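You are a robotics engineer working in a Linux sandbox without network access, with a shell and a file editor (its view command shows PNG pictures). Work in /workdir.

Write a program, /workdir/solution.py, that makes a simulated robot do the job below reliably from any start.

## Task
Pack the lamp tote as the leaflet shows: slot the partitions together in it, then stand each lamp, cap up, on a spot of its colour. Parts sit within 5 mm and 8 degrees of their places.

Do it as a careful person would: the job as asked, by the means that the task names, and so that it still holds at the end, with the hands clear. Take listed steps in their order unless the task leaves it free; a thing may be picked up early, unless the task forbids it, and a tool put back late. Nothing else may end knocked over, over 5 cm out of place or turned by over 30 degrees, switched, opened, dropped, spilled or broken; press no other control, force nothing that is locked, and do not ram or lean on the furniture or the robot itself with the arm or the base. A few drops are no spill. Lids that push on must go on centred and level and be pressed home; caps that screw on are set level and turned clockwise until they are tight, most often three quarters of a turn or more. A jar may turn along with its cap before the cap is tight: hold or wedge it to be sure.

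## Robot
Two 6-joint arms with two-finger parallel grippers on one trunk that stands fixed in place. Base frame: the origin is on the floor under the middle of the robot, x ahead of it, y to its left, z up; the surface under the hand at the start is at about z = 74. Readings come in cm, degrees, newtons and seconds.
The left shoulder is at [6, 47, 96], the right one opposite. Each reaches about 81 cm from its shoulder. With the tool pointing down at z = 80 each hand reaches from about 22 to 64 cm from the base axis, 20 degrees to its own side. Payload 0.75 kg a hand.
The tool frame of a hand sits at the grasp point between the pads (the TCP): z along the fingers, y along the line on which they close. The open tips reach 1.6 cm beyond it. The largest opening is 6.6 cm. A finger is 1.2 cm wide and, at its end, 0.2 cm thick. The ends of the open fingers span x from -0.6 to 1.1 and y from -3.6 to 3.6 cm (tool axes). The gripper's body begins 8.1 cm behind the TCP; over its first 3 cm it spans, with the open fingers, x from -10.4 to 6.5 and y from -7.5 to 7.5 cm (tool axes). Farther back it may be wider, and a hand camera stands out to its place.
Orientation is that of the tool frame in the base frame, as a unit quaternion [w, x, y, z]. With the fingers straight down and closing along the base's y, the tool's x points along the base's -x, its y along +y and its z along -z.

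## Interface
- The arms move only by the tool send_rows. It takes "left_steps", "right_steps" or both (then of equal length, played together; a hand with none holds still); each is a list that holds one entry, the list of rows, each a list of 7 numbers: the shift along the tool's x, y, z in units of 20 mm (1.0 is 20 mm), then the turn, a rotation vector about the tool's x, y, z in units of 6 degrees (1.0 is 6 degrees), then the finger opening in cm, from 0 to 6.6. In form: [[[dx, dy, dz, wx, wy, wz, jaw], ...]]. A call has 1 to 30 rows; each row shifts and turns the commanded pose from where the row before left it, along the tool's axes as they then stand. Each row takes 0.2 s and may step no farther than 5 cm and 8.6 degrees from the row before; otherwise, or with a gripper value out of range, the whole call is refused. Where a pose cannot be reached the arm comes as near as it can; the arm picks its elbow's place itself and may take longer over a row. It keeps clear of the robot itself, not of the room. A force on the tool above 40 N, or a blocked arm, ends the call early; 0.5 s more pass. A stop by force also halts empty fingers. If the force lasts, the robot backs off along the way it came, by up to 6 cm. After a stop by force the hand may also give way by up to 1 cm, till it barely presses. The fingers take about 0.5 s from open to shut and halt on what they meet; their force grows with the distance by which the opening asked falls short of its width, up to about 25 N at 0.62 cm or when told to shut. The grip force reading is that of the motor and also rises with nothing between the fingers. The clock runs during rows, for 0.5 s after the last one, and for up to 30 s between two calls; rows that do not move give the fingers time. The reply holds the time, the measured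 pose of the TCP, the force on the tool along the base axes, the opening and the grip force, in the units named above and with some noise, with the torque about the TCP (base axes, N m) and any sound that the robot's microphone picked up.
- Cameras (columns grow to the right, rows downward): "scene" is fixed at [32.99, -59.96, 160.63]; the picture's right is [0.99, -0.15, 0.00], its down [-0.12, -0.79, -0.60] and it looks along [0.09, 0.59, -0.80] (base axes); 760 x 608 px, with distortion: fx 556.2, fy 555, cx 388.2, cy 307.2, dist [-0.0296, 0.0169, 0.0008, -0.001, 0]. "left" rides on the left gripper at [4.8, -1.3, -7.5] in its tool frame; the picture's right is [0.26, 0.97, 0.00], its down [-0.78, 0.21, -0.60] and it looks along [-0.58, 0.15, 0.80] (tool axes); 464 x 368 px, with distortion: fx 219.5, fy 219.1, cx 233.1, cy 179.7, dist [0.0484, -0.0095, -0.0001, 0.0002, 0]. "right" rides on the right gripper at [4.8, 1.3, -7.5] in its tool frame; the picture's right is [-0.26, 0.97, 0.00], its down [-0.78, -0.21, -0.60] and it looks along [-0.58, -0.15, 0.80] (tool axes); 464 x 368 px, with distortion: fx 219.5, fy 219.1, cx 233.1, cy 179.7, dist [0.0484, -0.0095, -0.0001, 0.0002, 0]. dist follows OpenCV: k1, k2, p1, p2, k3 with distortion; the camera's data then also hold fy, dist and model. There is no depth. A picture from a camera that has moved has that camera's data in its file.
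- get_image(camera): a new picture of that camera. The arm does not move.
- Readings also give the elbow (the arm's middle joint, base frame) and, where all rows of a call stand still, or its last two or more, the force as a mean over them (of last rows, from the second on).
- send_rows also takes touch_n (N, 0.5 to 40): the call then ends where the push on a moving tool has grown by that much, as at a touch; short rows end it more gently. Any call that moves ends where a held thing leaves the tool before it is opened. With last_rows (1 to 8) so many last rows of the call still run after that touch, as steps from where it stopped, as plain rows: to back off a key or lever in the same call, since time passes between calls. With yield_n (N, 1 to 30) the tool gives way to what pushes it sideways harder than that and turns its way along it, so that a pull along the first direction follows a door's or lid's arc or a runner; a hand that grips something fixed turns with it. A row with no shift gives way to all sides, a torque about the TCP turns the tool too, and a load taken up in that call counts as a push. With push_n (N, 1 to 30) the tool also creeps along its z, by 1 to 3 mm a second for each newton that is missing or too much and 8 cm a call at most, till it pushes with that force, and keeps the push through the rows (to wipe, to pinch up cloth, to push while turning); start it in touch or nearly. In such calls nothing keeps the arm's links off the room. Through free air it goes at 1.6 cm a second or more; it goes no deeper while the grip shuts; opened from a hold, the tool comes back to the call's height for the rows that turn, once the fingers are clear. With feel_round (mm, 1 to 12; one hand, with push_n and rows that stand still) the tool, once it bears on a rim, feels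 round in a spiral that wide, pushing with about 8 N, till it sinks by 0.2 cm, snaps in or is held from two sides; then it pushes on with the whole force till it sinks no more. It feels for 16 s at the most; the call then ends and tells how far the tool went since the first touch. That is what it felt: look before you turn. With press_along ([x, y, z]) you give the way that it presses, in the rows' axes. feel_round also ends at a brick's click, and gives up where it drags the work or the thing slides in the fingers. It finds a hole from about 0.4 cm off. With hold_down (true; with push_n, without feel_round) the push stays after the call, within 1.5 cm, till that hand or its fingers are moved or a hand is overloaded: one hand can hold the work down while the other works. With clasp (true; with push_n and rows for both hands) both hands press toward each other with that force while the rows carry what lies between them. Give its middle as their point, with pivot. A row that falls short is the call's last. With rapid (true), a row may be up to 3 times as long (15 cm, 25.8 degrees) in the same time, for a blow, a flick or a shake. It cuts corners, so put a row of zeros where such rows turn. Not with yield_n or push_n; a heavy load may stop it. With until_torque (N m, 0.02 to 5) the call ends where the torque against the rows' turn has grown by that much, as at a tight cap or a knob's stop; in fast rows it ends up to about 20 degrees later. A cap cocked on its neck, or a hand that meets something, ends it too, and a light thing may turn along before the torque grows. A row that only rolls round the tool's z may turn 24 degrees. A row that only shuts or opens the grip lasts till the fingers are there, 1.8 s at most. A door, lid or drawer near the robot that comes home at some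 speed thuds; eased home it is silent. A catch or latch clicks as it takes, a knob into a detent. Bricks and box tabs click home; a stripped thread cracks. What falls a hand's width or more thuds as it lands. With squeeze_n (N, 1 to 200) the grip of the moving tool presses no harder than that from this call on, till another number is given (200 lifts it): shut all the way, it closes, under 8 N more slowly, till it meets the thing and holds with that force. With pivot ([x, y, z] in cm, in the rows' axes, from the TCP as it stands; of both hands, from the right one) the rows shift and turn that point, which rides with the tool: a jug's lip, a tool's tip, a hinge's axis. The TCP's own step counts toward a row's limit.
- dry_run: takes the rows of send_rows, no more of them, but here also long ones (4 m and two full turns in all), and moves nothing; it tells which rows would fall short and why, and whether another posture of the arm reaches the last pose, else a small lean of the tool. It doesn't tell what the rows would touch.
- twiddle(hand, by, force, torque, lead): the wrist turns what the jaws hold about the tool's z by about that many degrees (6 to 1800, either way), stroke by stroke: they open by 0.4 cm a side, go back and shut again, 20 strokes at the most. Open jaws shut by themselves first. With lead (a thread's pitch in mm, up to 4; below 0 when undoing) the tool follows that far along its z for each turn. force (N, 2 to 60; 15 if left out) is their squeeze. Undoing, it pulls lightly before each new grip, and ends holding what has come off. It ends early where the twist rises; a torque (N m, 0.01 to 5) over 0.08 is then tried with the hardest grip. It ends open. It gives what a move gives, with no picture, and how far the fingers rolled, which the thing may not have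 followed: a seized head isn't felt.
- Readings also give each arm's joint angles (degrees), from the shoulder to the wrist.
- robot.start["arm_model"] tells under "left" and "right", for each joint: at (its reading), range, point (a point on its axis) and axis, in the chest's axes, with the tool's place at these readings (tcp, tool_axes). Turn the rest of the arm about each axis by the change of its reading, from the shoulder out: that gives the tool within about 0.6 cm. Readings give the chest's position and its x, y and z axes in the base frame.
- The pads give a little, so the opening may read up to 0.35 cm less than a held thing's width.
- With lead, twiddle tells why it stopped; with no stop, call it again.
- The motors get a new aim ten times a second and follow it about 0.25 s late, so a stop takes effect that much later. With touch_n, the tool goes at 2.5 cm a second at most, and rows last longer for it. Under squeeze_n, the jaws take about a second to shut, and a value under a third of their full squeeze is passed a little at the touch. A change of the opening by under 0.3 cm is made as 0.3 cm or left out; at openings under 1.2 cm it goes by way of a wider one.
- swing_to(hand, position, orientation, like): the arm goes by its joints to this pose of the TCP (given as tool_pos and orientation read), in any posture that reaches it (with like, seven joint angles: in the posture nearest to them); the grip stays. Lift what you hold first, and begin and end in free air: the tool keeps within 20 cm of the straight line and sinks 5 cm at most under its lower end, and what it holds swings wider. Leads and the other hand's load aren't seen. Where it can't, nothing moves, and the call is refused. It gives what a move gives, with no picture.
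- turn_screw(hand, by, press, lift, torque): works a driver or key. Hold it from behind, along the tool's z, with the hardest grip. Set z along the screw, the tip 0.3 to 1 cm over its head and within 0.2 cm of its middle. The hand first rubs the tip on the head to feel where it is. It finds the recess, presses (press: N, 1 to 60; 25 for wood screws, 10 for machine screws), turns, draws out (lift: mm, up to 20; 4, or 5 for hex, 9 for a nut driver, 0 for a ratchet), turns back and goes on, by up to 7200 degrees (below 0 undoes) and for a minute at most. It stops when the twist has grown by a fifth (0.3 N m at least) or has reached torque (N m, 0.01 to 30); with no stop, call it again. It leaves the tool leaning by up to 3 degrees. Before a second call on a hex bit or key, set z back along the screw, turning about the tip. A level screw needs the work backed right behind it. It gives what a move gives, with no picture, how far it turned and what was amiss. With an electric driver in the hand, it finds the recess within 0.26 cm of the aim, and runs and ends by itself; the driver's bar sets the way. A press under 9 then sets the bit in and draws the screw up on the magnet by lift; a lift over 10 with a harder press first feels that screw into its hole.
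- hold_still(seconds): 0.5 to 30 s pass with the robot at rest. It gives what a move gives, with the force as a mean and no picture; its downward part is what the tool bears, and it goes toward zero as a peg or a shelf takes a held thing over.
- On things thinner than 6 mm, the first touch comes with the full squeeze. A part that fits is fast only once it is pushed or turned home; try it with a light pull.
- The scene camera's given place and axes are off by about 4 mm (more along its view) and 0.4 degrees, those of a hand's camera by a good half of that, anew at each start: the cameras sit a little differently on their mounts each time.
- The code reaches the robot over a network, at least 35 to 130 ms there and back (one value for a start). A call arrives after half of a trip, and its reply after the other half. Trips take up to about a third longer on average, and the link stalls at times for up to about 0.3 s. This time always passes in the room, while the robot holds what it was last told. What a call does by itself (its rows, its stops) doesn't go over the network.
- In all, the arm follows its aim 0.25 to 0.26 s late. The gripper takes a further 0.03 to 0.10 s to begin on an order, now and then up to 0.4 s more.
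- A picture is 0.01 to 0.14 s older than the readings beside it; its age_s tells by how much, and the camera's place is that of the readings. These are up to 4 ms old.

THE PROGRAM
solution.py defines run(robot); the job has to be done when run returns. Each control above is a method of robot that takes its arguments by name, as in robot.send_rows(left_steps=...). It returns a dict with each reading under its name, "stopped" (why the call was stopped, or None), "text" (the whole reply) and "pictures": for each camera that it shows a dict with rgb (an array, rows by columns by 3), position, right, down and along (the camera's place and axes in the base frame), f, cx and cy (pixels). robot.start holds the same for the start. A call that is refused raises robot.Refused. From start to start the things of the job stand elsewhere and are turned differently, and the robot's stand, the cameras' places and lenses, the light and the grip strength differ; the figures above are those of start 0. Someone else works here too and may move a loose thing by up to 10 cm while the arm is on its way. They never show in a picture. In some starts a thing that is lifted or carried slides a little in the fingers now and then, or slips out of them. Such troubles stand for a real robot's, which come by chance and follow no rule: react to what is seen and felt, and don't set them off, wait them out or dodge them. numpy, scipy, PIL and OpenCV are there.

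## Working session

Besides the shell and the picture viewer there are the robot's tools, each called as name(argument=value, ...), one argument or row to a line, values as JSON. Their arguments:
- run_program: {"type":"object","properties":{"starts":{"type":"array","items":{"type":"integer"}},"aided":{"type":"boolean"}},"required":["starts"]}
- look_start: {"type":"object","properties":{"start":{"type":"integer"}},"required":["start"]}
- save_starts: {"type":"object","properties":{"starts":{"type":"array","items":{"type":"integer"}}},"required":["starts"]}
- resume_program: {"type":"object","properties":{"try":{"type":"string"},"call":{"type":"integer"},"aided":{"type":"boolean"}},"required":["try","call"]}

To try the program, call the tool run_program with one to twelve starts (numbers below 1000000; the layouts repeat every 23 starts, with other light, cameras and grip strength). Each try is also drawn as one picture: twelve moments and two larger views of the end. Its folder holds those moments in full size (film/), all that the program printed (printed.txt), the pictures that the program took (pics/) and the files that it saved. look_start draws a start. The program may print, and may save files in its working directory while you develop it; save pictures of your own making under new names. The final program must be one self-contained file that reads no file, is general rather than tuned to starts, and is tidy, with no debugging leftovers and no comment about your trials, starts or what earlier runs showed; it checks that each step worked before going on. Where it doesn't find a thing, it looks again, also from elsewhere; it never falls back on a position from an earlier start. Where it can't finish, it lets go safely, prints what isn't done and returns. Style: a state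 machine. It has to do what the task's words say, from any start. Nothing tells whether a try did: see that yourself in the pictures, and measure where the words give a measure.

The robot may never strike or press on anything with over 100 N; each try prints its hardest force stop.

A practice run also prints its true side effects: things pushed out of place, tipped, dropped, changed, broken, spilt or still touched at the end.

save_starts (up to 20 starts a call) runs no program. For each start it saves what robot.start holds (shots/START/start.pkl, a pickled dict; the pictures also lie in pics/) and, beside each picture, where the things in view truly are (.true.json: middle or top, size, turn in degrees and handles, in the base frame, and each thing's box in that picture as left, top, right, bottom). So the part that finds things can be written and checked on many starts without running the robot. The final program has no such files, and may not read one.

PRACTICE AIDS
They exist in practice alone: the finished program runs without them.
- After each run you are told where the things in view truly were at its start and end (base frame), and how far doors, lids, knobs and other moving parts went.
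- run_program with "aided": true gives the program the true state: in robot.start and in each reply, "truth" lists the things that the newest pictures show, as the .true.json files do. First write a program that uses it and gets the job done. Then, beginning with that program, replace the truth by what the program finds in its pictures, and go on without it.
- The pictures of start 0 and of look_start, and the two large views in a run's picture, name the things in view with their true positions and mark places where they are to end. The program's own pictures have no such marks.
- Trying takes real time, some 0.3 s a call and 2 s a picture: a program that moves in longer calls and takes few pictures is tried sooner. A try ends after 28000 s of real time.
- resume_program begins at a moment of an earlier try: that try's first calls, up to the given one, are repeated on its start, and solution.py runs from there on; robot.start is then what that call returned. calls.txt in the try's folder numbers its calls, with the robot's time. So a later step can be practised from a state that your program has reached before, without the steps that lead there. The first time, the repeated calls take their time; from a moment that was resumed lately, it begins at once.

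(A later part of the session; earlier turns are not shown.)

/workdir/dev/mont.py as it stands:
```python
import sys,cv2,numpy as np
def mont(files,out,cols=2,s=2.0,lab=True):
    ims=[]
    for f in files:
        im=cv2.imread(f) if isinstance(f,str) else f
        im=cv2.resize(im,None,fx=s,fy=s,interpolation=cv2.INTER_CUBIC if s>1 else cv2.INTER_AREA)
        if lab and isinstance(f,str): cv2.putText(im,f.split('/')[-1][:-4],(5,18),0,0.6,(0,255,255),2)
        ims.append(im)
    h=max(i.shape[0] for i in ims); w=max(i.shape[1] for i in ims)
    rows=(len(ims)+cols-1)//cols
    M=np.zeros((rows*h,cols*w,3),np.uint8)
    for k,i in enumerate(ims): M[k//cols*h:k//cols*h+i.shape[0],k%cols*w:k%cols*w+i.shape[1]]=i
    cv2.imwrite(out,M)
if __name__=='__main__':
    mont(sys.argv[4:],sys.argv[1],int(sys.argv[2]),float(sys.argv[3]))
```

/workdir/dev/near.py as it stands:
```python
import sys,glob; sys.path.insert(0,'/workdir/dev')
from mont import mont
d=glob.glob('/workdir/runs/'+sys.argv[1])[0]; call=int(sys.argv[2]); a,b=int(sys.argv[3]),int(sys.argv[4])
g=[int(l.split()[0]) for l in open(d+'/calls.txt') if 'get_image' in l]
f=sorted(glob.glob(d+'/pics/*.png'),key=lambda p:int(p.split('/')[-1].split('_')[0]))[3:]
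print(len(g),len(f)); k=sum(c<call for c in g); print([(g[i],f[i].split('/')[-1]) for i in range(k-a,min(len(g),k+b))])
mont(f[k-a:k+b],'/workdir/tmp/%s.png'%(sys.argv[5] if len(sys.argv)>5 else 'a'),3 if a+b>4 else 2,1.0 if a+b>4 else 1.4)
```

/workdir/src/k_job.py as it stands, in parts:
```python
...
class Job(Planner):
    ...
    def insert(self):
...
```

View /workdir/runs/031_start3003/film.png

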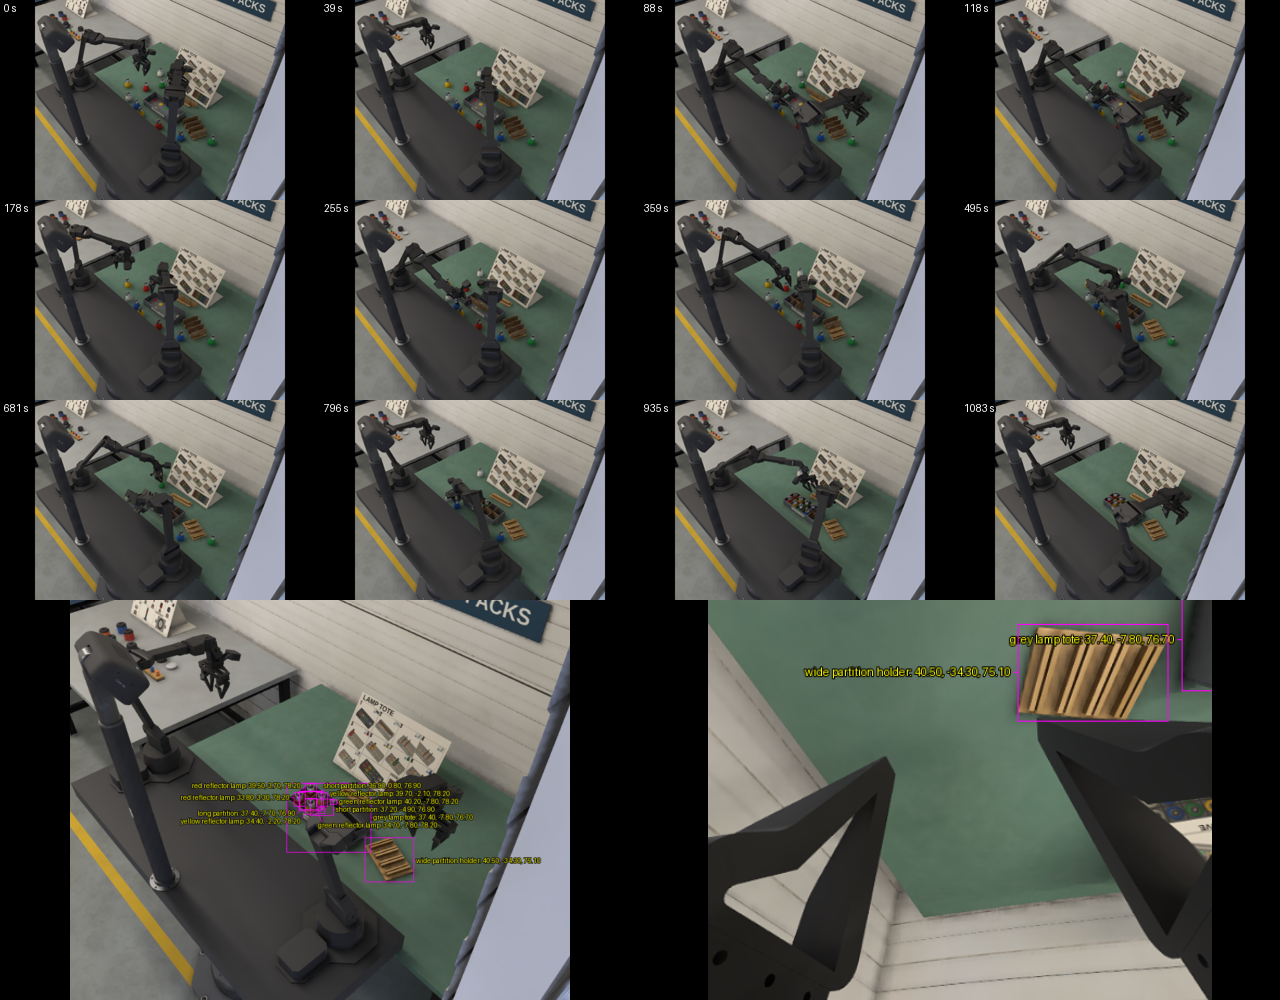

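```bash
cd /workdir && python - <<'EOF'
import sys; sys.path.insert(0,'dev')
from mont import mont
f=['runs/031_start3003/pics/%s.png'%n for n in ('544_left','547_right','550_right')]+['runs/031_start3005/pics/%s.png'%n for n in ('528_left','531_right','535_right')]
mont(f,'/workdir/tmp/a.png',3,1.3)
EOF
grep -n "" runs/031_start3011/calls.txt | sed -n 1,75p | cut -c1-110; ls runs/031_start3011/pics | grep png | head -40 | tr '\n' ' '
```

```text
1:1 0.1 s get_image
2:2 1.0 s swing_to
3:3 5.2 s send_rows
4:4 6.0 s swing_to
5:5 8.6 s send_rows
6:6 8.7 s get_image
7:7 14.3 s send_rows
8:8 14.3 s get_image
9:9 21.2 s send_rows
10:10 27.4 s send_rows
11:11 27.4 s get_image
12:12 34.3 s send_rows
13:13 34.4 s get_image
14:14 41.2 s send_rows
15:15 42.6 s send_rows
16:16 42.7 s get_image
17:17 49.6 s send_rows
18:18 51.4 s send_rows
19:19 51.4 s get_image
20:20 58.3 s send_rows
21:21 58.3 s get_image
22:22 64.8 s send_rows
23:23 70.2 s send_rows
24:24 70.3 s get_image
25:25 77.2 s send_rows
26:26 78.6 s send_rows
27:27 78.6 s get_image
28:28 85.3 s send_rows
29:29 85.4 s get_image
30:30 91.6 s send_rows
31:31 91.7 s get_image
32:32 97.5 s send_rows
33:33 97.5 s get_image
34:34 104.7 s send_rows
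35:35 105.4 s send_rows
36:36 105.5 s get_image
37:37 112.4 s send_rows
38:38 115.2 s send_rows
39:39 115.3 s get_image
40:40 116.2 s swing_to
41:41 118.3 s send_rows
42:42 119.1 s swing_to
43:43 121.3 s send_rows
44:44 121.3 s get_image
45:45 126.9 s send_rows
46:46 132.5 s send_rows
47:47 132.5 s get_image
48:48 139.5 s send_rows
49:49 139.5 s get_image
50:50 146.3 s send_rows
51:51 148.1 s send_rows
52:52 148.1 s get_image
53:53 152.7 s send_rows
54:54 152.8 s get_image
55:55 159.6 s send_rows
56:56 161.3 s send_rows
57:57 161.4 s get_image
58:58 167.0 s send_rows
59:59 167.0 s get_image
60:60 173.0 s send_rows
61:61 173.1 s get_image
62:62 179.8 s send_rows
63:63 180.7 s send_rows
64:64 187.3 s send_rows
65:65 188.3 s send_rows
66:66 188.3 s get_image
67:67 194.8 s send_rows
68:68 194.8 s get_image
69:69 201.7 s send_rows
70:70 203.8 s send_rows
71:71 203.9 s get_image
72:72 210.8 s send_rows
73:73 211.7 s send_rows
74:74 211.8 s get_image
75:75 218.6 s send_rows
000_left.png 000_right.png 000_scene.png 001_scene.png 007_right.png 010_right.png 015_right.png 018_right.png 022_right.png 026_right.png 029_right.png 034_left.png 038_left.png 041_left.png 044_left.png 047_left.png 051_left.png 055_left.png 061_scene.png 065_right.png 067_right.png 072_right.png 074_right.png 078_right.png 080_right.png 083_right.png 089_left.png 091_left.png 095_left.png 098_left.png 102_left.png 105_left.png 107_left.png 109_left.png 112_right.png 114_right.png 116_left.png 119_left.png 121_right.png 123_left.png 
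```

View /workdir/tmp/a.png

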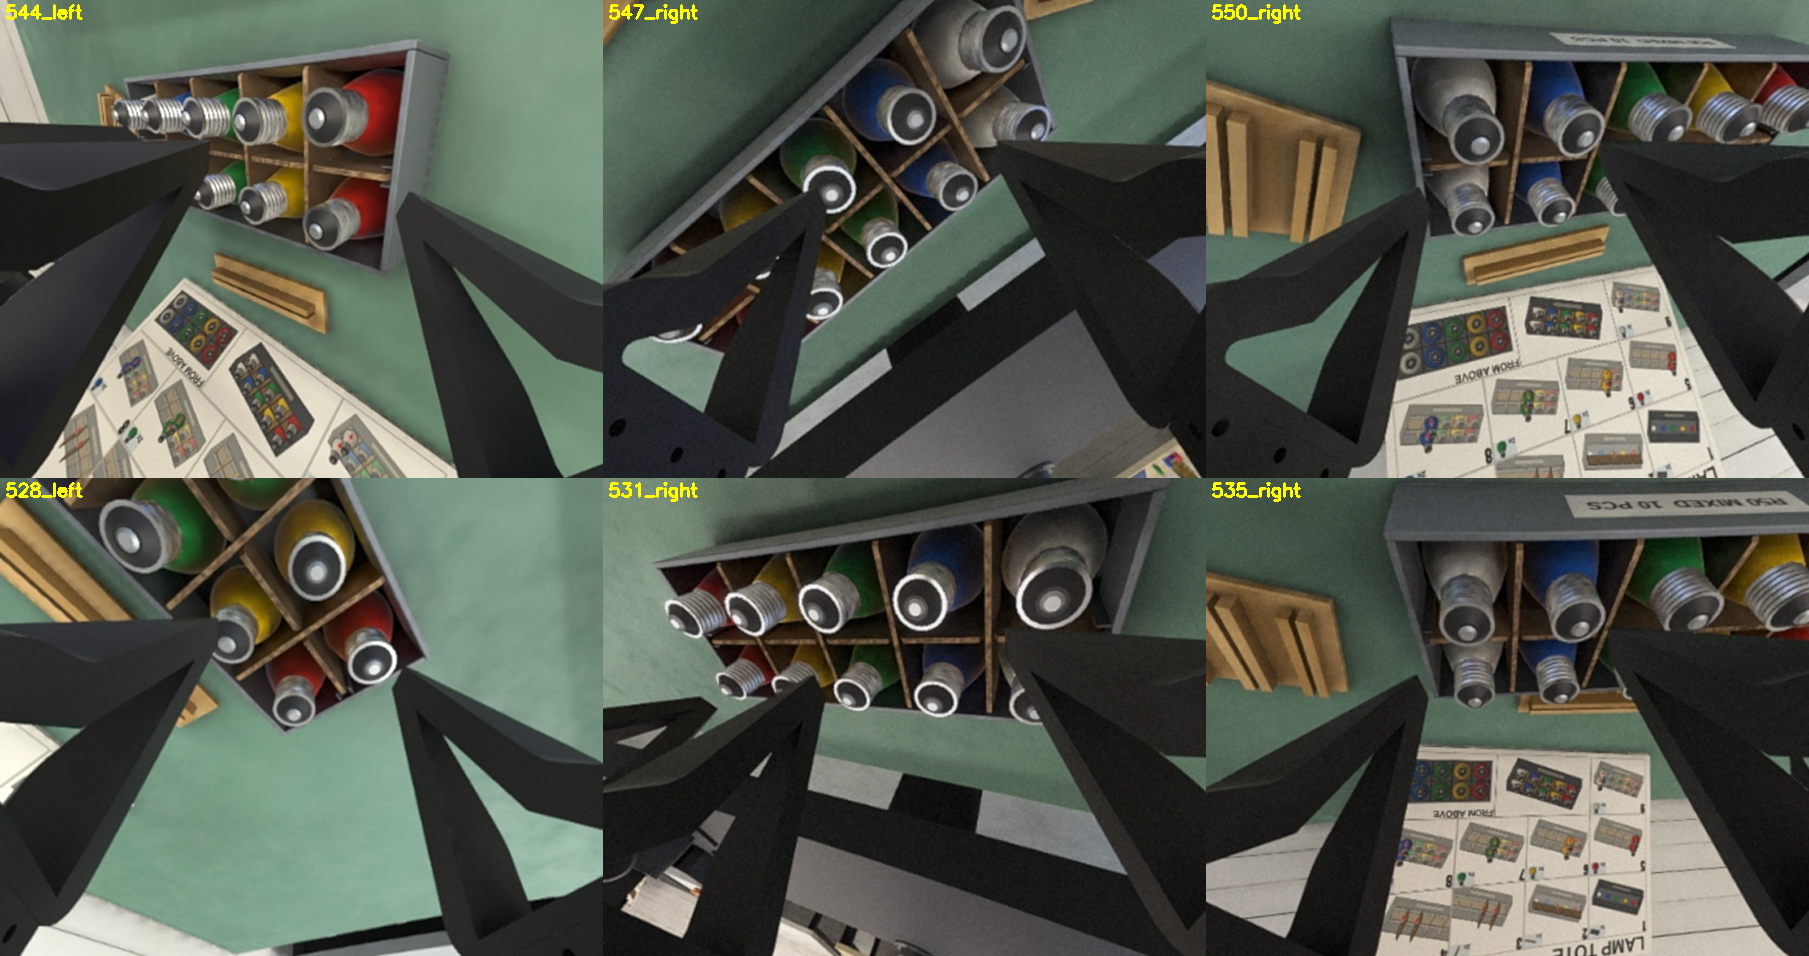

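```bash
cd /workdir && python - <<'EOF'
import sys; sys.path.insert(0,'dev')
from mont import mont
f=['runs/031_start3011/pics/%s.png'%n for n in ('007_right','010_right','015_right','018_right','022_right','026_right','029_right','034_left','038_left','041_left','044_left','047_left')]
mont(f,'/workdir/tmp/a.png',4,0.9)
mont(['runs/031_start3011/pics/001_scene.png','runs/031_start3011/pics/061_scene.png'],'/workdir/tmp/b.png',2,1.0)
EOF
for s in 3000 3001 3002 3003 3004 3005 3006 3007 3008 3009 3010 3011; do echo -n "$s: "; grep -c swing_to runs/031_start$s/calls.txt; done; grep -n "swing_to" runs/031_start3006/calls.txt | tr '\n' ';'; ls runs/031_start3006/pics | grep scene
```

```text
3000: 18
3001: 20
3002: 18
3003: 18
3004: 18
3005: 17
3006: 20
3007: 18
3008: 18
3009: 19
3010: 22
3011: 24
2:2 1.1 s swing_to;4:4 8.1 s swing_to;63:63 185.8 s swing_to;100:100 255.0 s swing_to;132:132 325.1 s swing_to;163:163 387.7 s swing_to;187:187 430.0 s swing_to;212:212 475.3 s swing_to;244:244 548.3 s swing_to;270:270 605.7 s swing_to;300:300 677.7 s swing_to;323:323 731.1 s swing_to;346:346 783.9 s swing_to;376:376 851.5 s swing_to;401:401 901.2 s swing_to;403:403 904.3 s swing_to;414:414 933.5 s swing_to;436:436 979.2 s swing_to;464:464 1044.8 s swing_to;480:480 1081.2 s swing_to;000_scene.json
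000_scene.png
001_scene.json
001_scene.png
```

View /workdir/tmp/b.png

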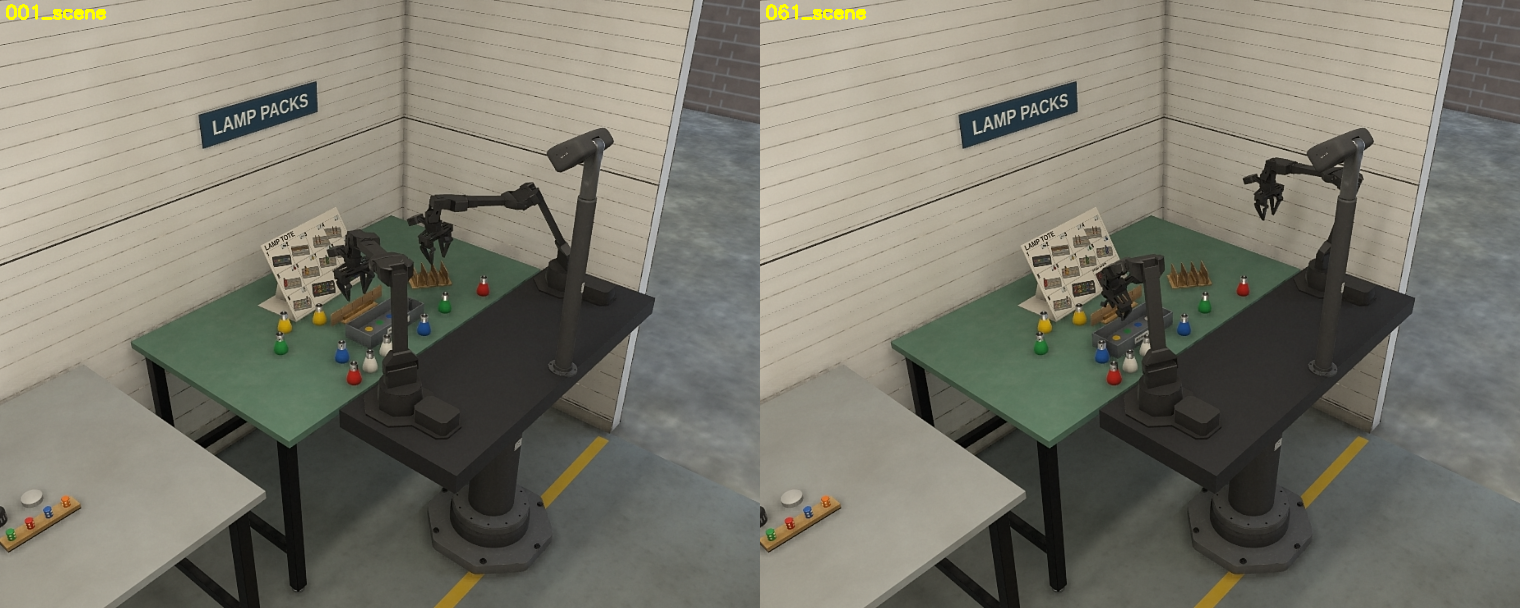

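View /workdir/tmp/a.png

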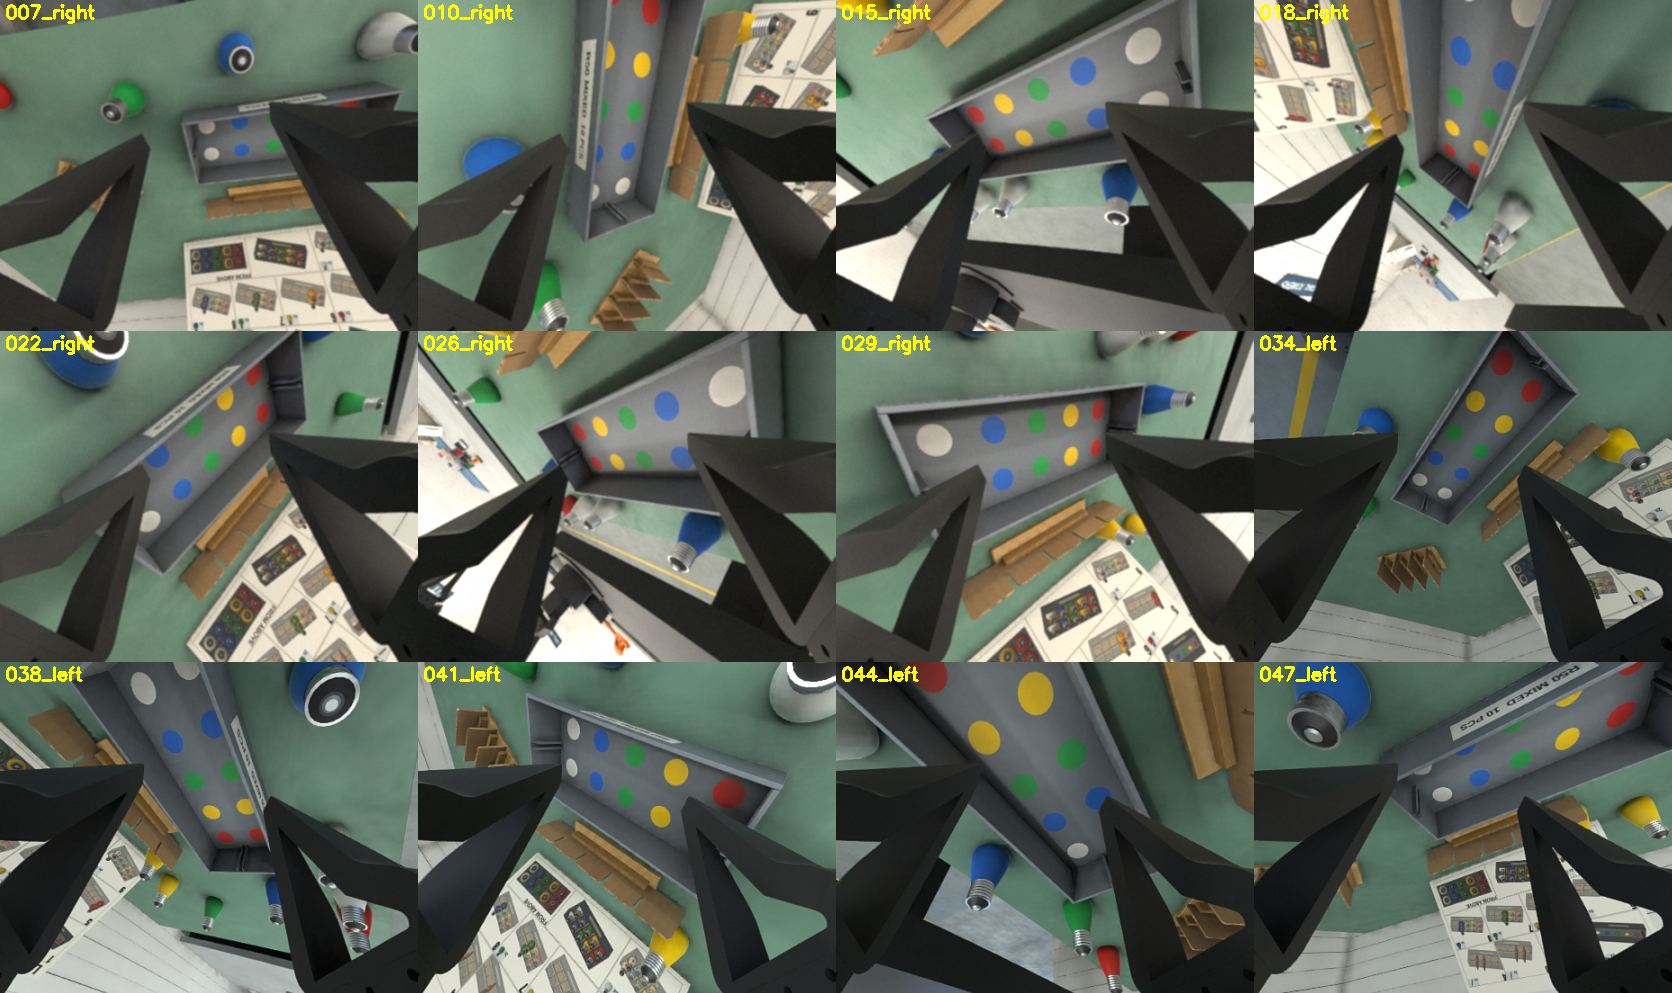

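```bash
cd /workdir && python dev/near.py 031_start3006 402 6 6; sed -n 370,420p runs/031_start3006/calls.txt | tr '\n' ';'
```

```text
181 181
[(389, '436_left.png'), (390, '437_right.png'), (395, '443_left.png'), (396, '444_right.png'), (399, '447_left.png'), (400, '448_right.png'), (406, '454_right.png'), (408, '456_right.png'), (411, '459_right.png'), (413, '461_right.png'), (416, '464_right.png'), (418, '467_right.png')]
370 844.7 s get_image;371 844.9 s get_image;372 846.4 s send_rows;373 849.2 s send_rows;374 849.3 s get_image;375 849.5 s get_image;376 851.5 s swing_to;377 855.9 s send_rows;378 856.1 s get_image;379 858.9 s send_rows;380 859.0 s get_image;381 861.4 s send_rows;382 864.0 s send_rows;383 865.6 s send_rows;384 869.7 s send_rows;385 869.8 s get_image;386 873.6 s send_rows;387 880.5 s send_rows;388 883.6 s send_rows;389 883.7 s get_image;390 883.8 s get_image;391 887.0 s send_rows;392 889.0 s send_rows;393 891.6 s send_rows;394 894.7 s send_rows;395 894.8 s get_image;396 894.9 s get_image;397 896.4 s send_rows;398 899.3 s send_rows;399 899.4 s get_image;400 899.5 s get_image;401 901.2 s swing_to;402 903.5 s send_rows;403 904.3 s swing_to;404 906.6 s send_rows;405 909.9 s send_rows;406 910.0 s get_image;407 915.5 s send_rows;408 915.6 s get_image;409 922.4 s send_rows;410 923.5 s send_rows;411 923.6 s get_image;412 930.0 s send_rows;413 930.1 s get_image;414 933.5 s swing_to;415 937.8 s send_rows;416 937.9 s get_image;417 940.6 s send_rows;418 940.7 s get_image;419 943.7 s send_rows;420 945.3 s send_rows;
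```

View /workdir/tmp/a.png

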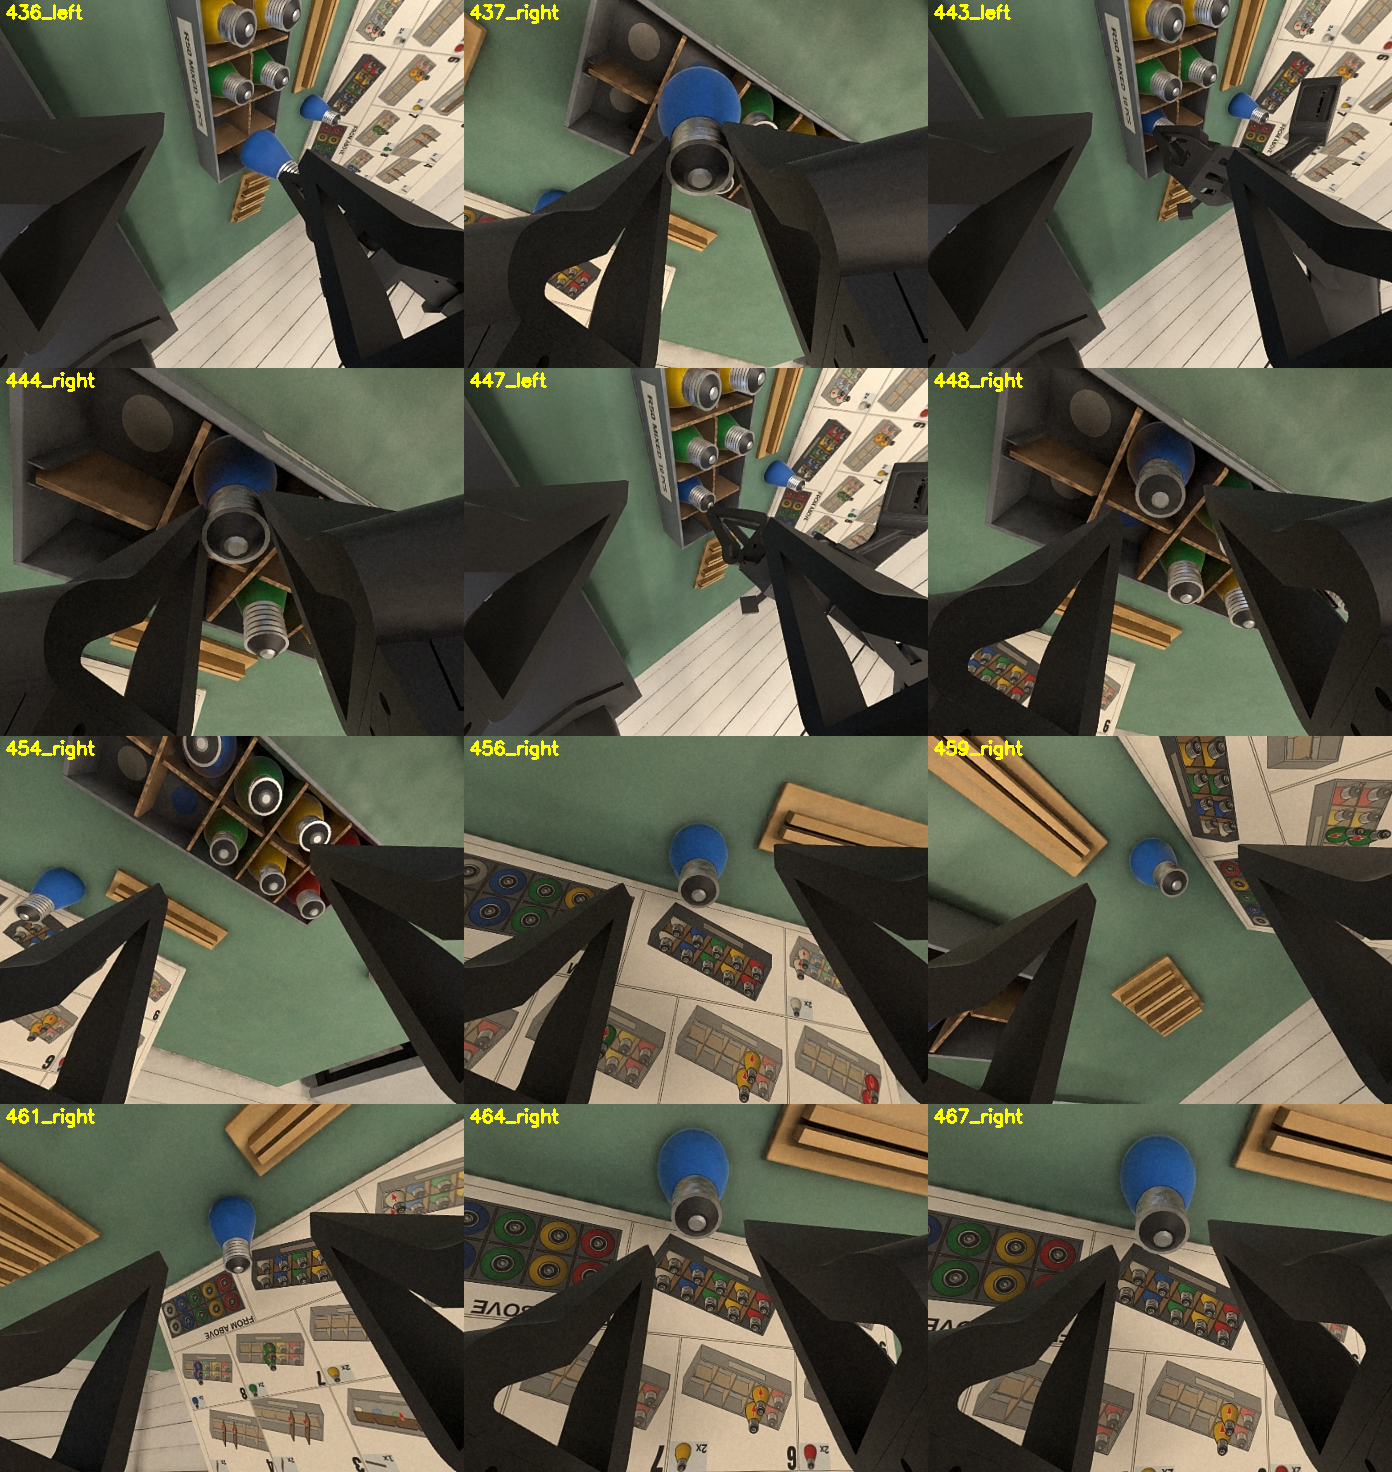

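```bash
cd /workdir && cat src/i_eyes.py; cat dev/lib.py | head -120
```

```text
# ---------------------------------------------------------------- looking

TABLE = grid(np.arange(18, 82, 0.8), np.arange(-62, 62, 0.8))


def on_table(turn, shift):
    """The doubt of a thing that rests on the table."""
    return spread(np.array([0.02, 0.02, turn]), np.array([shift, shift, 0.01]))


class Looker(Mover):
    """Finds the things in the cameras' pictures and keeps track of them."""

    def __init__(self, robot):
        super().__init__(robot)
        self.gains = {}
        self.tote_jumps = 0
        self.mat = np.zeros(len(TABLE), bool)

    def picture(self, camera):
        view = View(self.robot.get_image(camera=camera)['pictures'][camera], self.gains.get(camera))
        self.gains[camera], view.side = view.gain, camera
        return view

    def snap(self, arm):
        """A view from the arm's camera, placed by the calibration, with the robot masked out."""
        view, other = self.picture(arm.side), self.other(arm)
        arm.q = view.q = self.rig.motors_of(arm.side, view.T, arm.q)
        view.T, view.doubt = self.rig.camera(arm.side, view.q), spread(0.15, 0.06)
        view.block_fingers(arm.T, arm.width, 5)
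        view.block_fingers(other.T, other.width, 3)
        view.block_balls(self.balls(other, other.q, hand_balls(other.width))[FINGER_BALLS:])
        return view

    def overview(self):
        view = self.picture('scene')
        for arm in self.arms:
            view.block_balls(self.balls(arm, arm.q, hand_balls(arm.width)))
        return view

    def look(self, arm, wary=False):
        """Take a view, bring all that it shows up to date, and return it."""
        view = self.snap(arm)
        self.track_tote(view)
        self.review(view, wary)
        return view

    def contents(self, base):
        return [thing for thing in self.resting() if thing.base is base]

    def body(self, thing):
        """The thing together with what stands in it."""
        inside = [(t.shape, t.T) for t in self.contents(thing)]
        return Group([(thing.shape, np.eye(4))] + inside) if inside else thing.shape

    def screens(self, without=()):
        """Boxes that hide what lies behind them."""
        return [STAND] + [b for thing in self.things if thing not in without
                          for b in thing.shape.boxes(self.where(thing))]

    def vacated(self, view, thing):
        """Whether the view shows bare mat where the thing should be."""
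        P = apply(self.where(thing), np.vstack([M for kind, M in thing.shape.marks() if kind != 'mat']))
        mat, seen = view.lookup(view.kind('mat'), view.project(P))
        seen &= ~hidden(view.T[:3, 3], P, self.screens([thing] + self.contents(thing)))
        return seen.sum() >= 4 and mat[seen].mean() > 0.5

    def colour_at(self, view, T, screens):
        """The colour that the glass of a lamp in this pose shows; None if none is clear."""
        eye = view.T[:3, 3]
        P = apply(T, LAMPS[0].glass(apply(inv(T), eye)))
        uv = view.project(P[view.sees(P) & ~hidden(eye, P, screens)])
        shares = [view.lookup(view.kind(name), uv)[0].sum() / (len(uv) + 4) for name in COLOURS]
        return int(np.argmax(shares)) if max(shares) > 0.28 else None

    def places(self, view, centre=None, radius=0.0, yaws=(0,), thin=1):
        """Places (x, y, yaw) on the table that lie in the view, within the radius of centre if given."""
        xy = TABLE[(np.rint((TABLE - TABLE[0]) / 0.8) % thin == 0).all(1)]
        if centre is not None:
            xy = xy[np.linalg.norm(xy - centre[:2], axis=1) < radius]
        else:
            xy = xy[view.sees(np.c_[xy, np.full(len(xy), TABLE_Z + 2)])]
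        if view.side != 'scene':
            xy = xy[np.linalg.norm(xy - view.T[:2, 3], axis=1) < 48]
        return np.c_[np.repeat(xy, len(yaws), 0), np.tile(yaws, len(xy))]

    def sightings(self, view, body, places, count, screens, cov=on_table(3, 1), rest=np.eye(4), marks=None):
        """Fits of the body, posed by rest, from those places at which its marks show best."""
        marks = [(kind, apply(rest, M)) for kind, M in marks or body.marks()]
        for T, score in propose(view, marks, places, count, 2.0) if len(places) else []:
            if score > 0.45:
                fit = Fit([view], body, T @ rest, cov, screens, True)
                if fit.share > 0.3:
                    yield Fit([view], body, fit.T, cov / 4, screens, True)

    def track_tote(self, view):
        """Fit the tote, seeking it if it is not in its place, and learn from it.

        Tell whether it was found; None if the view shows too little of its place to say.
        """
        def expected():
            return self.rig.tote_in(view)

        known = self.tote in self.things
        screens, cov = self.screens([self.tote]), self.rig.doubt(expected)
        fit = Fit([view], TOTE, self.rig.tote, cov + on_table(0.7, 0.2), screens)
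        if known and not self.tote.doubted:
            slight = fit.hits < 50 and (fit.seen < 25 or fit.share > 0.7)
            if slight or distance(view.T, fit.T) > 48:
                return None
        if not known or not fit.good(0.75, 50):
            yaws = flat_of(self.rig.tote)[2] + np.arange(-45, 46, 3) * DEG if known else np.arange(0, 360, 4) * DEG
            places = self.places(view, self.rig.tote[:3, 3], 13 if known else 26, yaws, 1 if known else 2)
            rough = on_table(2.5, 0.8) + cov * min(1.0, 0.8 / max(cov[5, 5], 1e-3))
            for T, _ in propose(view, self.body(self.tote).marks(), places, 3, 1.5):
                rival = Fit([view], TOTE, T, rough, screens)
                if rival.hits * rival.share > 1.1 * fit.hits * fit.share:
                    fit = rival
        if not fit.good(0.62, 50):
            return None if known and fit.good(0.5, 50) and distance(fit.T, self.rig.tote) < 0.4 else False
        off = twist_between(self.rig.tote, fit.T)
        if not known:
            self.rig.put_tote(fit.T)
            self.things.append(self.tote)
        elif off @ np.linalg.solve(cov + fit.doubt, off) > 5.5 ** 2:
            self.rig.put_tote(twisted(self.rig.tote, off * [0, 0, 1, 1, 1, 0]), 1.0, 3.0)
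            self.tote_jumps += 1
        self.rig.learn(expected, fit)
        self.tote.doubted = False
        view.T = self.rig.camera(view.side, view.q)
        return True

    def refit(self, view, thing):
        """Fit a thing on the table close to its known place; None if too little of it is in sight."""
        screens = self.screens([thing] + self.contents(thing))
        fit = Fit([view], self.body(thing), thing.T, thing.cov + on_table(0.6, 0.2), screens, True)
        if fit.seen < 30 or fit.hits < 25 and fit.share > 0.4:
            return None
        if thing.shape.round and self.colour_at(view, fit.T, screens) not in (None, thing.shape.colour):
            return False
        if fit.good():
            if np.trace(fit.doubt[3:, 3:]) < 3 * np.trace(thing.cov[3:, 3:]) + 0.01 or distance(fit.T, thing.T) > 0.4:
                thing.T, thing.cov = fit.T, fit.doubt
        return fit.good()

    def review(self, view, wary=False):
        """Check the things on the table against the view, and add those that it newly shows.

        A lamp is given up once its place is seen bare or, when wary, once it does not fit there.
        """
        mat, seen = view.lookup(view.kind('mat'), view.project(np.c_[TABLE, np.full(len(TABLE), TABLE_Z)]))
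        self.mat |= seen & (mat > 0.7) & (TABLE[:, 0] < view.T[0, 3] + 8) | (TABLE[:, 0] > 32) & seen & (mat > 0.7)
        view.confirms, view.denies = [], []
        for thing in self.contents(None):
            if thing is not self.tote:
                found = self.refit(view, thing)
                if thing.shape in HOLDERS and (found is False or thing.doubted):
                    found = self.seek_holder(view, thing)
                if found:
                    thing.doubted = False
                    view.confirms.append(thing)
                elif thing.shape in LAMPS and (wary and found is False or self.vacated(view, thing)):
                    self.things.remove(thing)
                    view.denies.append(thing)
                elif found is False:
                    view.denies.append(thing)
        shapes = [thing.shape for thing in self.things]
        if LEAFLET not in shapes:
            self.seek_leaflet(view)
        for holder in HOLDERS:
            if holder not in shapes:
                self.add_holder(view, holder)
        self.seek_lamps(view)

    def seek_leaflet(self, view):
        places = self.places(view, np.array([72, 0]), 32, np.arange(-32, 33, 4) * DEG, 2)
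        places = places[places[:, 0] > 56]
        for fit in self.sightings(view, LEAFLET, places, 1, self.screens()):
            if fit.good(0.7, 30) and np.linalg.eigvalsh(fit.info[3:5, 3:5])[0] > 3:
                self.things.append(Thing(LEAFLET, fit.T, cov=fit.doubt))

    def best_holder(self, view, body, places, screens):
        fits = [fit for fit in self.sightings(view, body, places, 5, screens) if fit.good(0.55, 60)]
        return max(fits, key=lambda fit: fit.merit, default=None)

    def add_holder(self, view, holder):
        body = Group([(holder, np.eye(4))] + [(holder.plate, seat) for seat in holder.seats])
        places = self.places(view, yaws=np.arange(0, 180, 5) * DEG)
        card, _ = view.lookup(view.kind('card'), view.project(np.c_[places[:, :2], np.full(len(places), TABLE_Z + 1)]))
        fit = self.best_holder(view, body, places[card > 0.3], self.screens())
        if fit is not None and fit.hits > 80:
            thing = Thing(holder, fit.T, cov=fit.doubt)
            self.things += [thing] + [Thing(holder.plate, seat, thing) for seat in holder.seats]
            view.confirms.append(thing)

    def seek_holder(self, view, thing):
        places = self.places(view, thing.T[:3, 3], 13, flat_of(thing.T)[2] + np.arange(-45, 46, 5) * DEG)
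        fit = self.best_holder(view, self.body(thing), places, self.screens([thing] + self.contents(thing)))
        if fit is not None:
            thing.T, thing.cov = fit.T, fit.doubt
        return fit is not None

    def seek_lamps(self, view):
        places = self.places(view)
        places = places[self.space(0).gaps(np.c_[places[:, :2], np.tile([TABLE_Z + 1, 1.2], (len(places), 1))]) > 0]
        for lamp in LAMPS:
            for fit in self.sightings(view, lamp, places, 3, self.screens()):
                free = self.space(0).gaps(np.array([np.r_[fit.T[:3, 3] + UP, 1.2]]))[0] > 0
                if free and fit.good(0.58, 30) and self.colour_at(view, fit.T, self.screens()) == lamp.colour:
                    self.things.append(Thing(lamp, fit.T, cov=fit.doubt))
                    view.confirms.append(self.things[-1])

    def tumbled(self, view, lamp):
        """Fits of a lamp that is not yet known, in any posture, on the table or on the tote; the best first."""
        fits, screens, space = [], self.screens(), self.space(0)
        everywhere = self.places(view, yaws=np.arange(0, 360, 20) * DEG)
        for places, height in ((everywhere, 0), (everywhere[self.over_tote(everywhere)], 4.3)):
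            glass = np.c_[places[:, :2], np.tile([TABLE_Z + height + 2.3, 1.0], (len(places), 1))]
            paint, _ = view.lookup(view.kind(COLOURS[lamp.colour]), view.project(glass[:, :3]))
            places = places[paint > 0.4][space.gaps(glass[paint > 0.4]) > 0]
            for tilt in (20, 45, 70, lamp.LYING):
                fits += self.sightings(view, lamp, places, 3, screens, spread(9, 0.6),
                                       shifted(lamp.fallen(tilt), height * UP), lamp.side_marks())
        fits = [fit for fit in fits if fit.good(0.48, 26) and self.has_room(lamp, fit.T)]
        return sorted(fits, key=lambda fit: -fit.merit)

    def over_tote(self, P):
        return (abs(apply(inv(self.rig.tote), P)[..., :2]) < TOTE.HALF).all(-1)

    def has_room(self, lamp, T):
        """Whether a lamp in this pose would be clear of the known things and of the table."""
        return self.space().gaps(moved_balls(T, lamp.balls())).min() > -1.2

    def add_lamp(self, views, lamp, guesses):
        """Add a lamp in the posture on which several views agree, if there is one."""
        guesses = guesses + [fit.T for view in views for fit in self.tumbled(view, lamp)[:2]]
        fits = [Fit(views, lamp, T, spread(5, 0.5), self.screens(), True) for T in guesses]
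        fit = max((fit for fit in fits if self.has_room(lamp, fit.T)), key=lambda fit: fit.merit, default=None)
        if fit is not None and fit.good(0.45, 55):
            T, cov, in_tote = fit.T, fit.doubt, self.over_tote(apply(fit.T, 1.6 * UP))
            ground = TABLE_Z + TOTE.FLOOR * in_tote
            if abs(lamp.lowest(T) - ground) < 0.7:
                T = shifted(T, (ground - lamp.lowest(T)) * UP)
                T = Fit(views, lamp, T, spread(np.array([1, 1, 2]), np.array([0.2, 0.2, 0.03])), self.screens(), True).T
                if T[2, 2] > np.cos(9 * DEG):
                    T, cov = flat_pose(*apply(T, 5 * UP)[:2], 0, ground), on_table(1, 0.2)
            self.things.append(Thing(lamp, inv(self.rig.tote) @ T, self.tote) if in_tote else Thing(lamp, T, cov=cov))

    def reseat_plates(self, view):
        """Add the partitions that stand in a holder's seat which was thought empty."""
        for holder in (thing for thing in view.confirms if thing.shape in HOLDERS):
            for seat in holder.shape.seats:
                if all(abs(thing.T[1, 3] - seat[1, 3]) > 1 for thing in self.contents(holder)):
                    thing = Thing(holder.shape.plate, seat, holder)
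                    if self.fit_seated(view, thing):
                        self.things.append(thing)

    def fit_seated(self, view, thing):
        """Fit a partition in its holder, along which it can slide; None if too little of it is in sight."""
        T = self.where(thing)
        cov = seen_from(T, spread(np.array([0.5, 0.3, 0.3]), np.array([0.4, 0.05, 0.03])), T[:3, 3])
        fit = Fit([view], thing.shape, T, cov, self.screens([thing]))
        if fit.good(0.55, 20):
            thing.T = thing.T @ pose(None, (inv(T) @ fit.T)[:3, 3] * [1, 0, 0])
        return fit.good(0.55, 20) if fit.seen >= 25 else None

    def fit_load(self, arm, views, margin=1.06):
        """Find how the load sits in the fingers; a far slide has to fit better, by the margin, than a slight one."""
        arm.check_load()
        T, pads, screens = self.where(arm.load), arm.T @ pose(None, PAD * UP), self.screens([arm.load])

        def attempt(slack, slide=0.0):
            cov = spread(np.array([0.8, 2.5 * slack, 0.8]), np.array([0.2 * slack, 0.06, 0.25 * slack]))
            return Fit(views, arm.load.shape, shifted(T, slide * UP), seen_from(pads, cov, T[:3, 3]), screens)

        near, far = attempt(1), attempt(3)
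        if len(views) > 1 and not (near.good() or far.good()):
            far = max(far, attempt(3, -1.5), attempt(3, 1.5), key=lambda fit: fit.hits)
        fit = far if far.hits > margin * near.hits + 2 else near
        if fit.good(0.5, 24):
            arm.hold = inv(arm.T) @ fit.T

    def recheck(self, views):
        """Measure anew how the things in the tote stand; return those whose places look empty."""
        gone = []
        for thing in self.contents(self.tote):
            T, screens = self.where(thing), self.screens([thing])
            fit = Fit(views, thing.shape, T, spread(np.array([0.3, 0.3, 1.5]), np.array([0.15, 0.15, 0.03])), screens)
            if fit.share < 0.5:
                loose = Fit(views, thing.shape, T, spread(5, 0.5), screens)
                fit = loose if loose.good(0.6, 2 * fit.hits + 10) else fit
            if fit.good(0.42, 25):
                thing.T = inv(self.rig.tote) @ fit.T
            elif fit.seen > 60 and fit.share < 0.25:
                gone.append(thing)
        return gone


import pickle,glob,sys,json,time
sys.path.insert(0,'/workdir/dev')
from mont import mont
for _f in sorted(glob.glob('/workdir/src/*.py')): exec(compile(open(_f).read(),_f,'exec'))
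np.set_printoptions(precision=3,suppress=True,linewidth=200)
def _uv(view,shape,T,boxes):
    eye=view.T[:3,3]; P=apply(T,shape.outline(apply(inv(T),eye)).table()[:,:3])
    return view.project(P[view.sees(P)&~hidden(eye,P,list(boxes)+(shape.boxes(T) if shape.hides_itself else []))])
def draw(view,items,s=2,boxes=(),blocked=True,gamma=0.75,im=None):
    if im is not None: blocked=False
    else: im=cv2.resize((255*np.clip(view.rgb[:,:,::-1]/255,0,1)**gamma).astype(np.uint8),None,fx=s,fy=s,interpolation=cv2.INTER_CUBIC)
    if blocked:
        cs,_=cv2.findContours(cv2.resize(view.blocked,None,fx=s,fy=s,interpolation=cv2.INTER_NEAREST),cv2.RETR_LIST,cv2.CHAIN_APPROX_NONE)
        cv2.drawContours(im,cs,-1,(255,200,0),1)
    for shape,T in items:
        p=Probe(view,shape,T,boxes,3)
        if not p.n: continue
        o,c=p.matches(1.1)
        for uv,a,b in zip(_uv(view,shape,T,boxes),o,c):
            cv2.circle(im,tuple(np.rint(((uv+.5)*s-.5)*16).astype(int).tolist()),int(8*s),(255,0,255) if (b>.2 and abs(a)<1) else (0,255,255),-1,cv2.LINE_AA,4)
    return im
def loadV(d):
    out=[]
    for x in d:
        v=View.__new__(View); v.__dict__=dict(x); v.rgb=v.rgb.astype(np.float32); out.append(v)
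    return out
def tp(t): return flat_pose(t['centre'][0],t['centre'][1],t['yaw']*DEG)
def rect(v,o,ex,ey,xr,yr,s=40,step=1):
    X,Y=np.meshgrid(np.arange(xr[0],xr[1],1/s),np.arange(yr[1],yr[0],-1/s))
    uv=v.project(np.array(o)+X[...,None]*ex+Y[...,None]*ey).astype(np.float32)
    im=cv2.remap((255*np.clip(v.rgb[:,:,::-1]/255,0,1)**.75).astype(np.uint8),uv,None,cv2.INTER_CUBIC)
    for x in np.arange(np.ceil(xr[0]),xr[1],step):
        for y in np.arange(np.ceil(yr[0]),yr[1],step):
            cv2.circle(im,(int(round((x-xr[0])*s)),int(round((yr[1]-y)*s))),2 if x==0 or y==0 else 1,(255,0,255) if x%5==0 or y%5==0 else (0,255,255),-1)
    return im
ALL = [TOTE, LEAFLET, LONG, SHORT] + HOLDERS + LAMPS
class Replay:
    class Refused(Exception): pass
    def __init__(s,run):
        d=glob.glob('/workdir/runs/%03d_*'%run if isinstance(run,int) else '/workdir/runs/'+run)[0]; s.dir=d
        s.start=pickle.load(open(d+'/start.pkl','rb')); s.rec=[]; f=open(d+'/views.pkl','rb')
        while True:
            try: s.rec.append(pickle.load(f))
            except Exception: break
    def view(s,n):
        r=s.rec[n]; v=View.__new__(View); v.__dict__=dict(r['view']); v._kinds=None
        v.rgb=cv2.GaussianBlur(cv2.imdecode(r['png'],1).astype(np.float32),(0,0),.7)*v.gain.astype(np.float32); v.blocked=cv2.imdecode(r['blocked'],0); v.truth=r['truth']; return v
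    def job(s,n):
        st=s.rec[n]['state']; J=Job(s); J.rig.x,J.rig.P,J.mat=st['x'].copy(),st['P'].copy(),st['mat'].copy()
        J.things=[J.tote if k==0 else Thing(ALL[k],T,None,cov) for k,T,b,cov in st['things']]
        for t,(k,T,b,cov) in zip(J.things,st['things']): t.base=None if b is None else J.things[b]
        for a,d in zip(J.arms,st['arms']):
            a.q,a.width,a.jaw,a.hold=d['q'],d['width'],d['jaw'],d['hold']; a.load=None if d['load'] is None else J.things[d['load']]
        return J
    def show(s,n,sc=2,after=False):
        J=s.job(min(n+after,len(s.rec)-1)); v=s.view(n); im=draw(v,[],sc)
        for t in J.things:
            im=draw(v,[(t.shape,J.where(t))],sc,J.screens([t]),im=im)
        cv2.putText(im,'v%d %s'%(n,v.side),(5,20),0,.7,(255,255,255),2); return im
```

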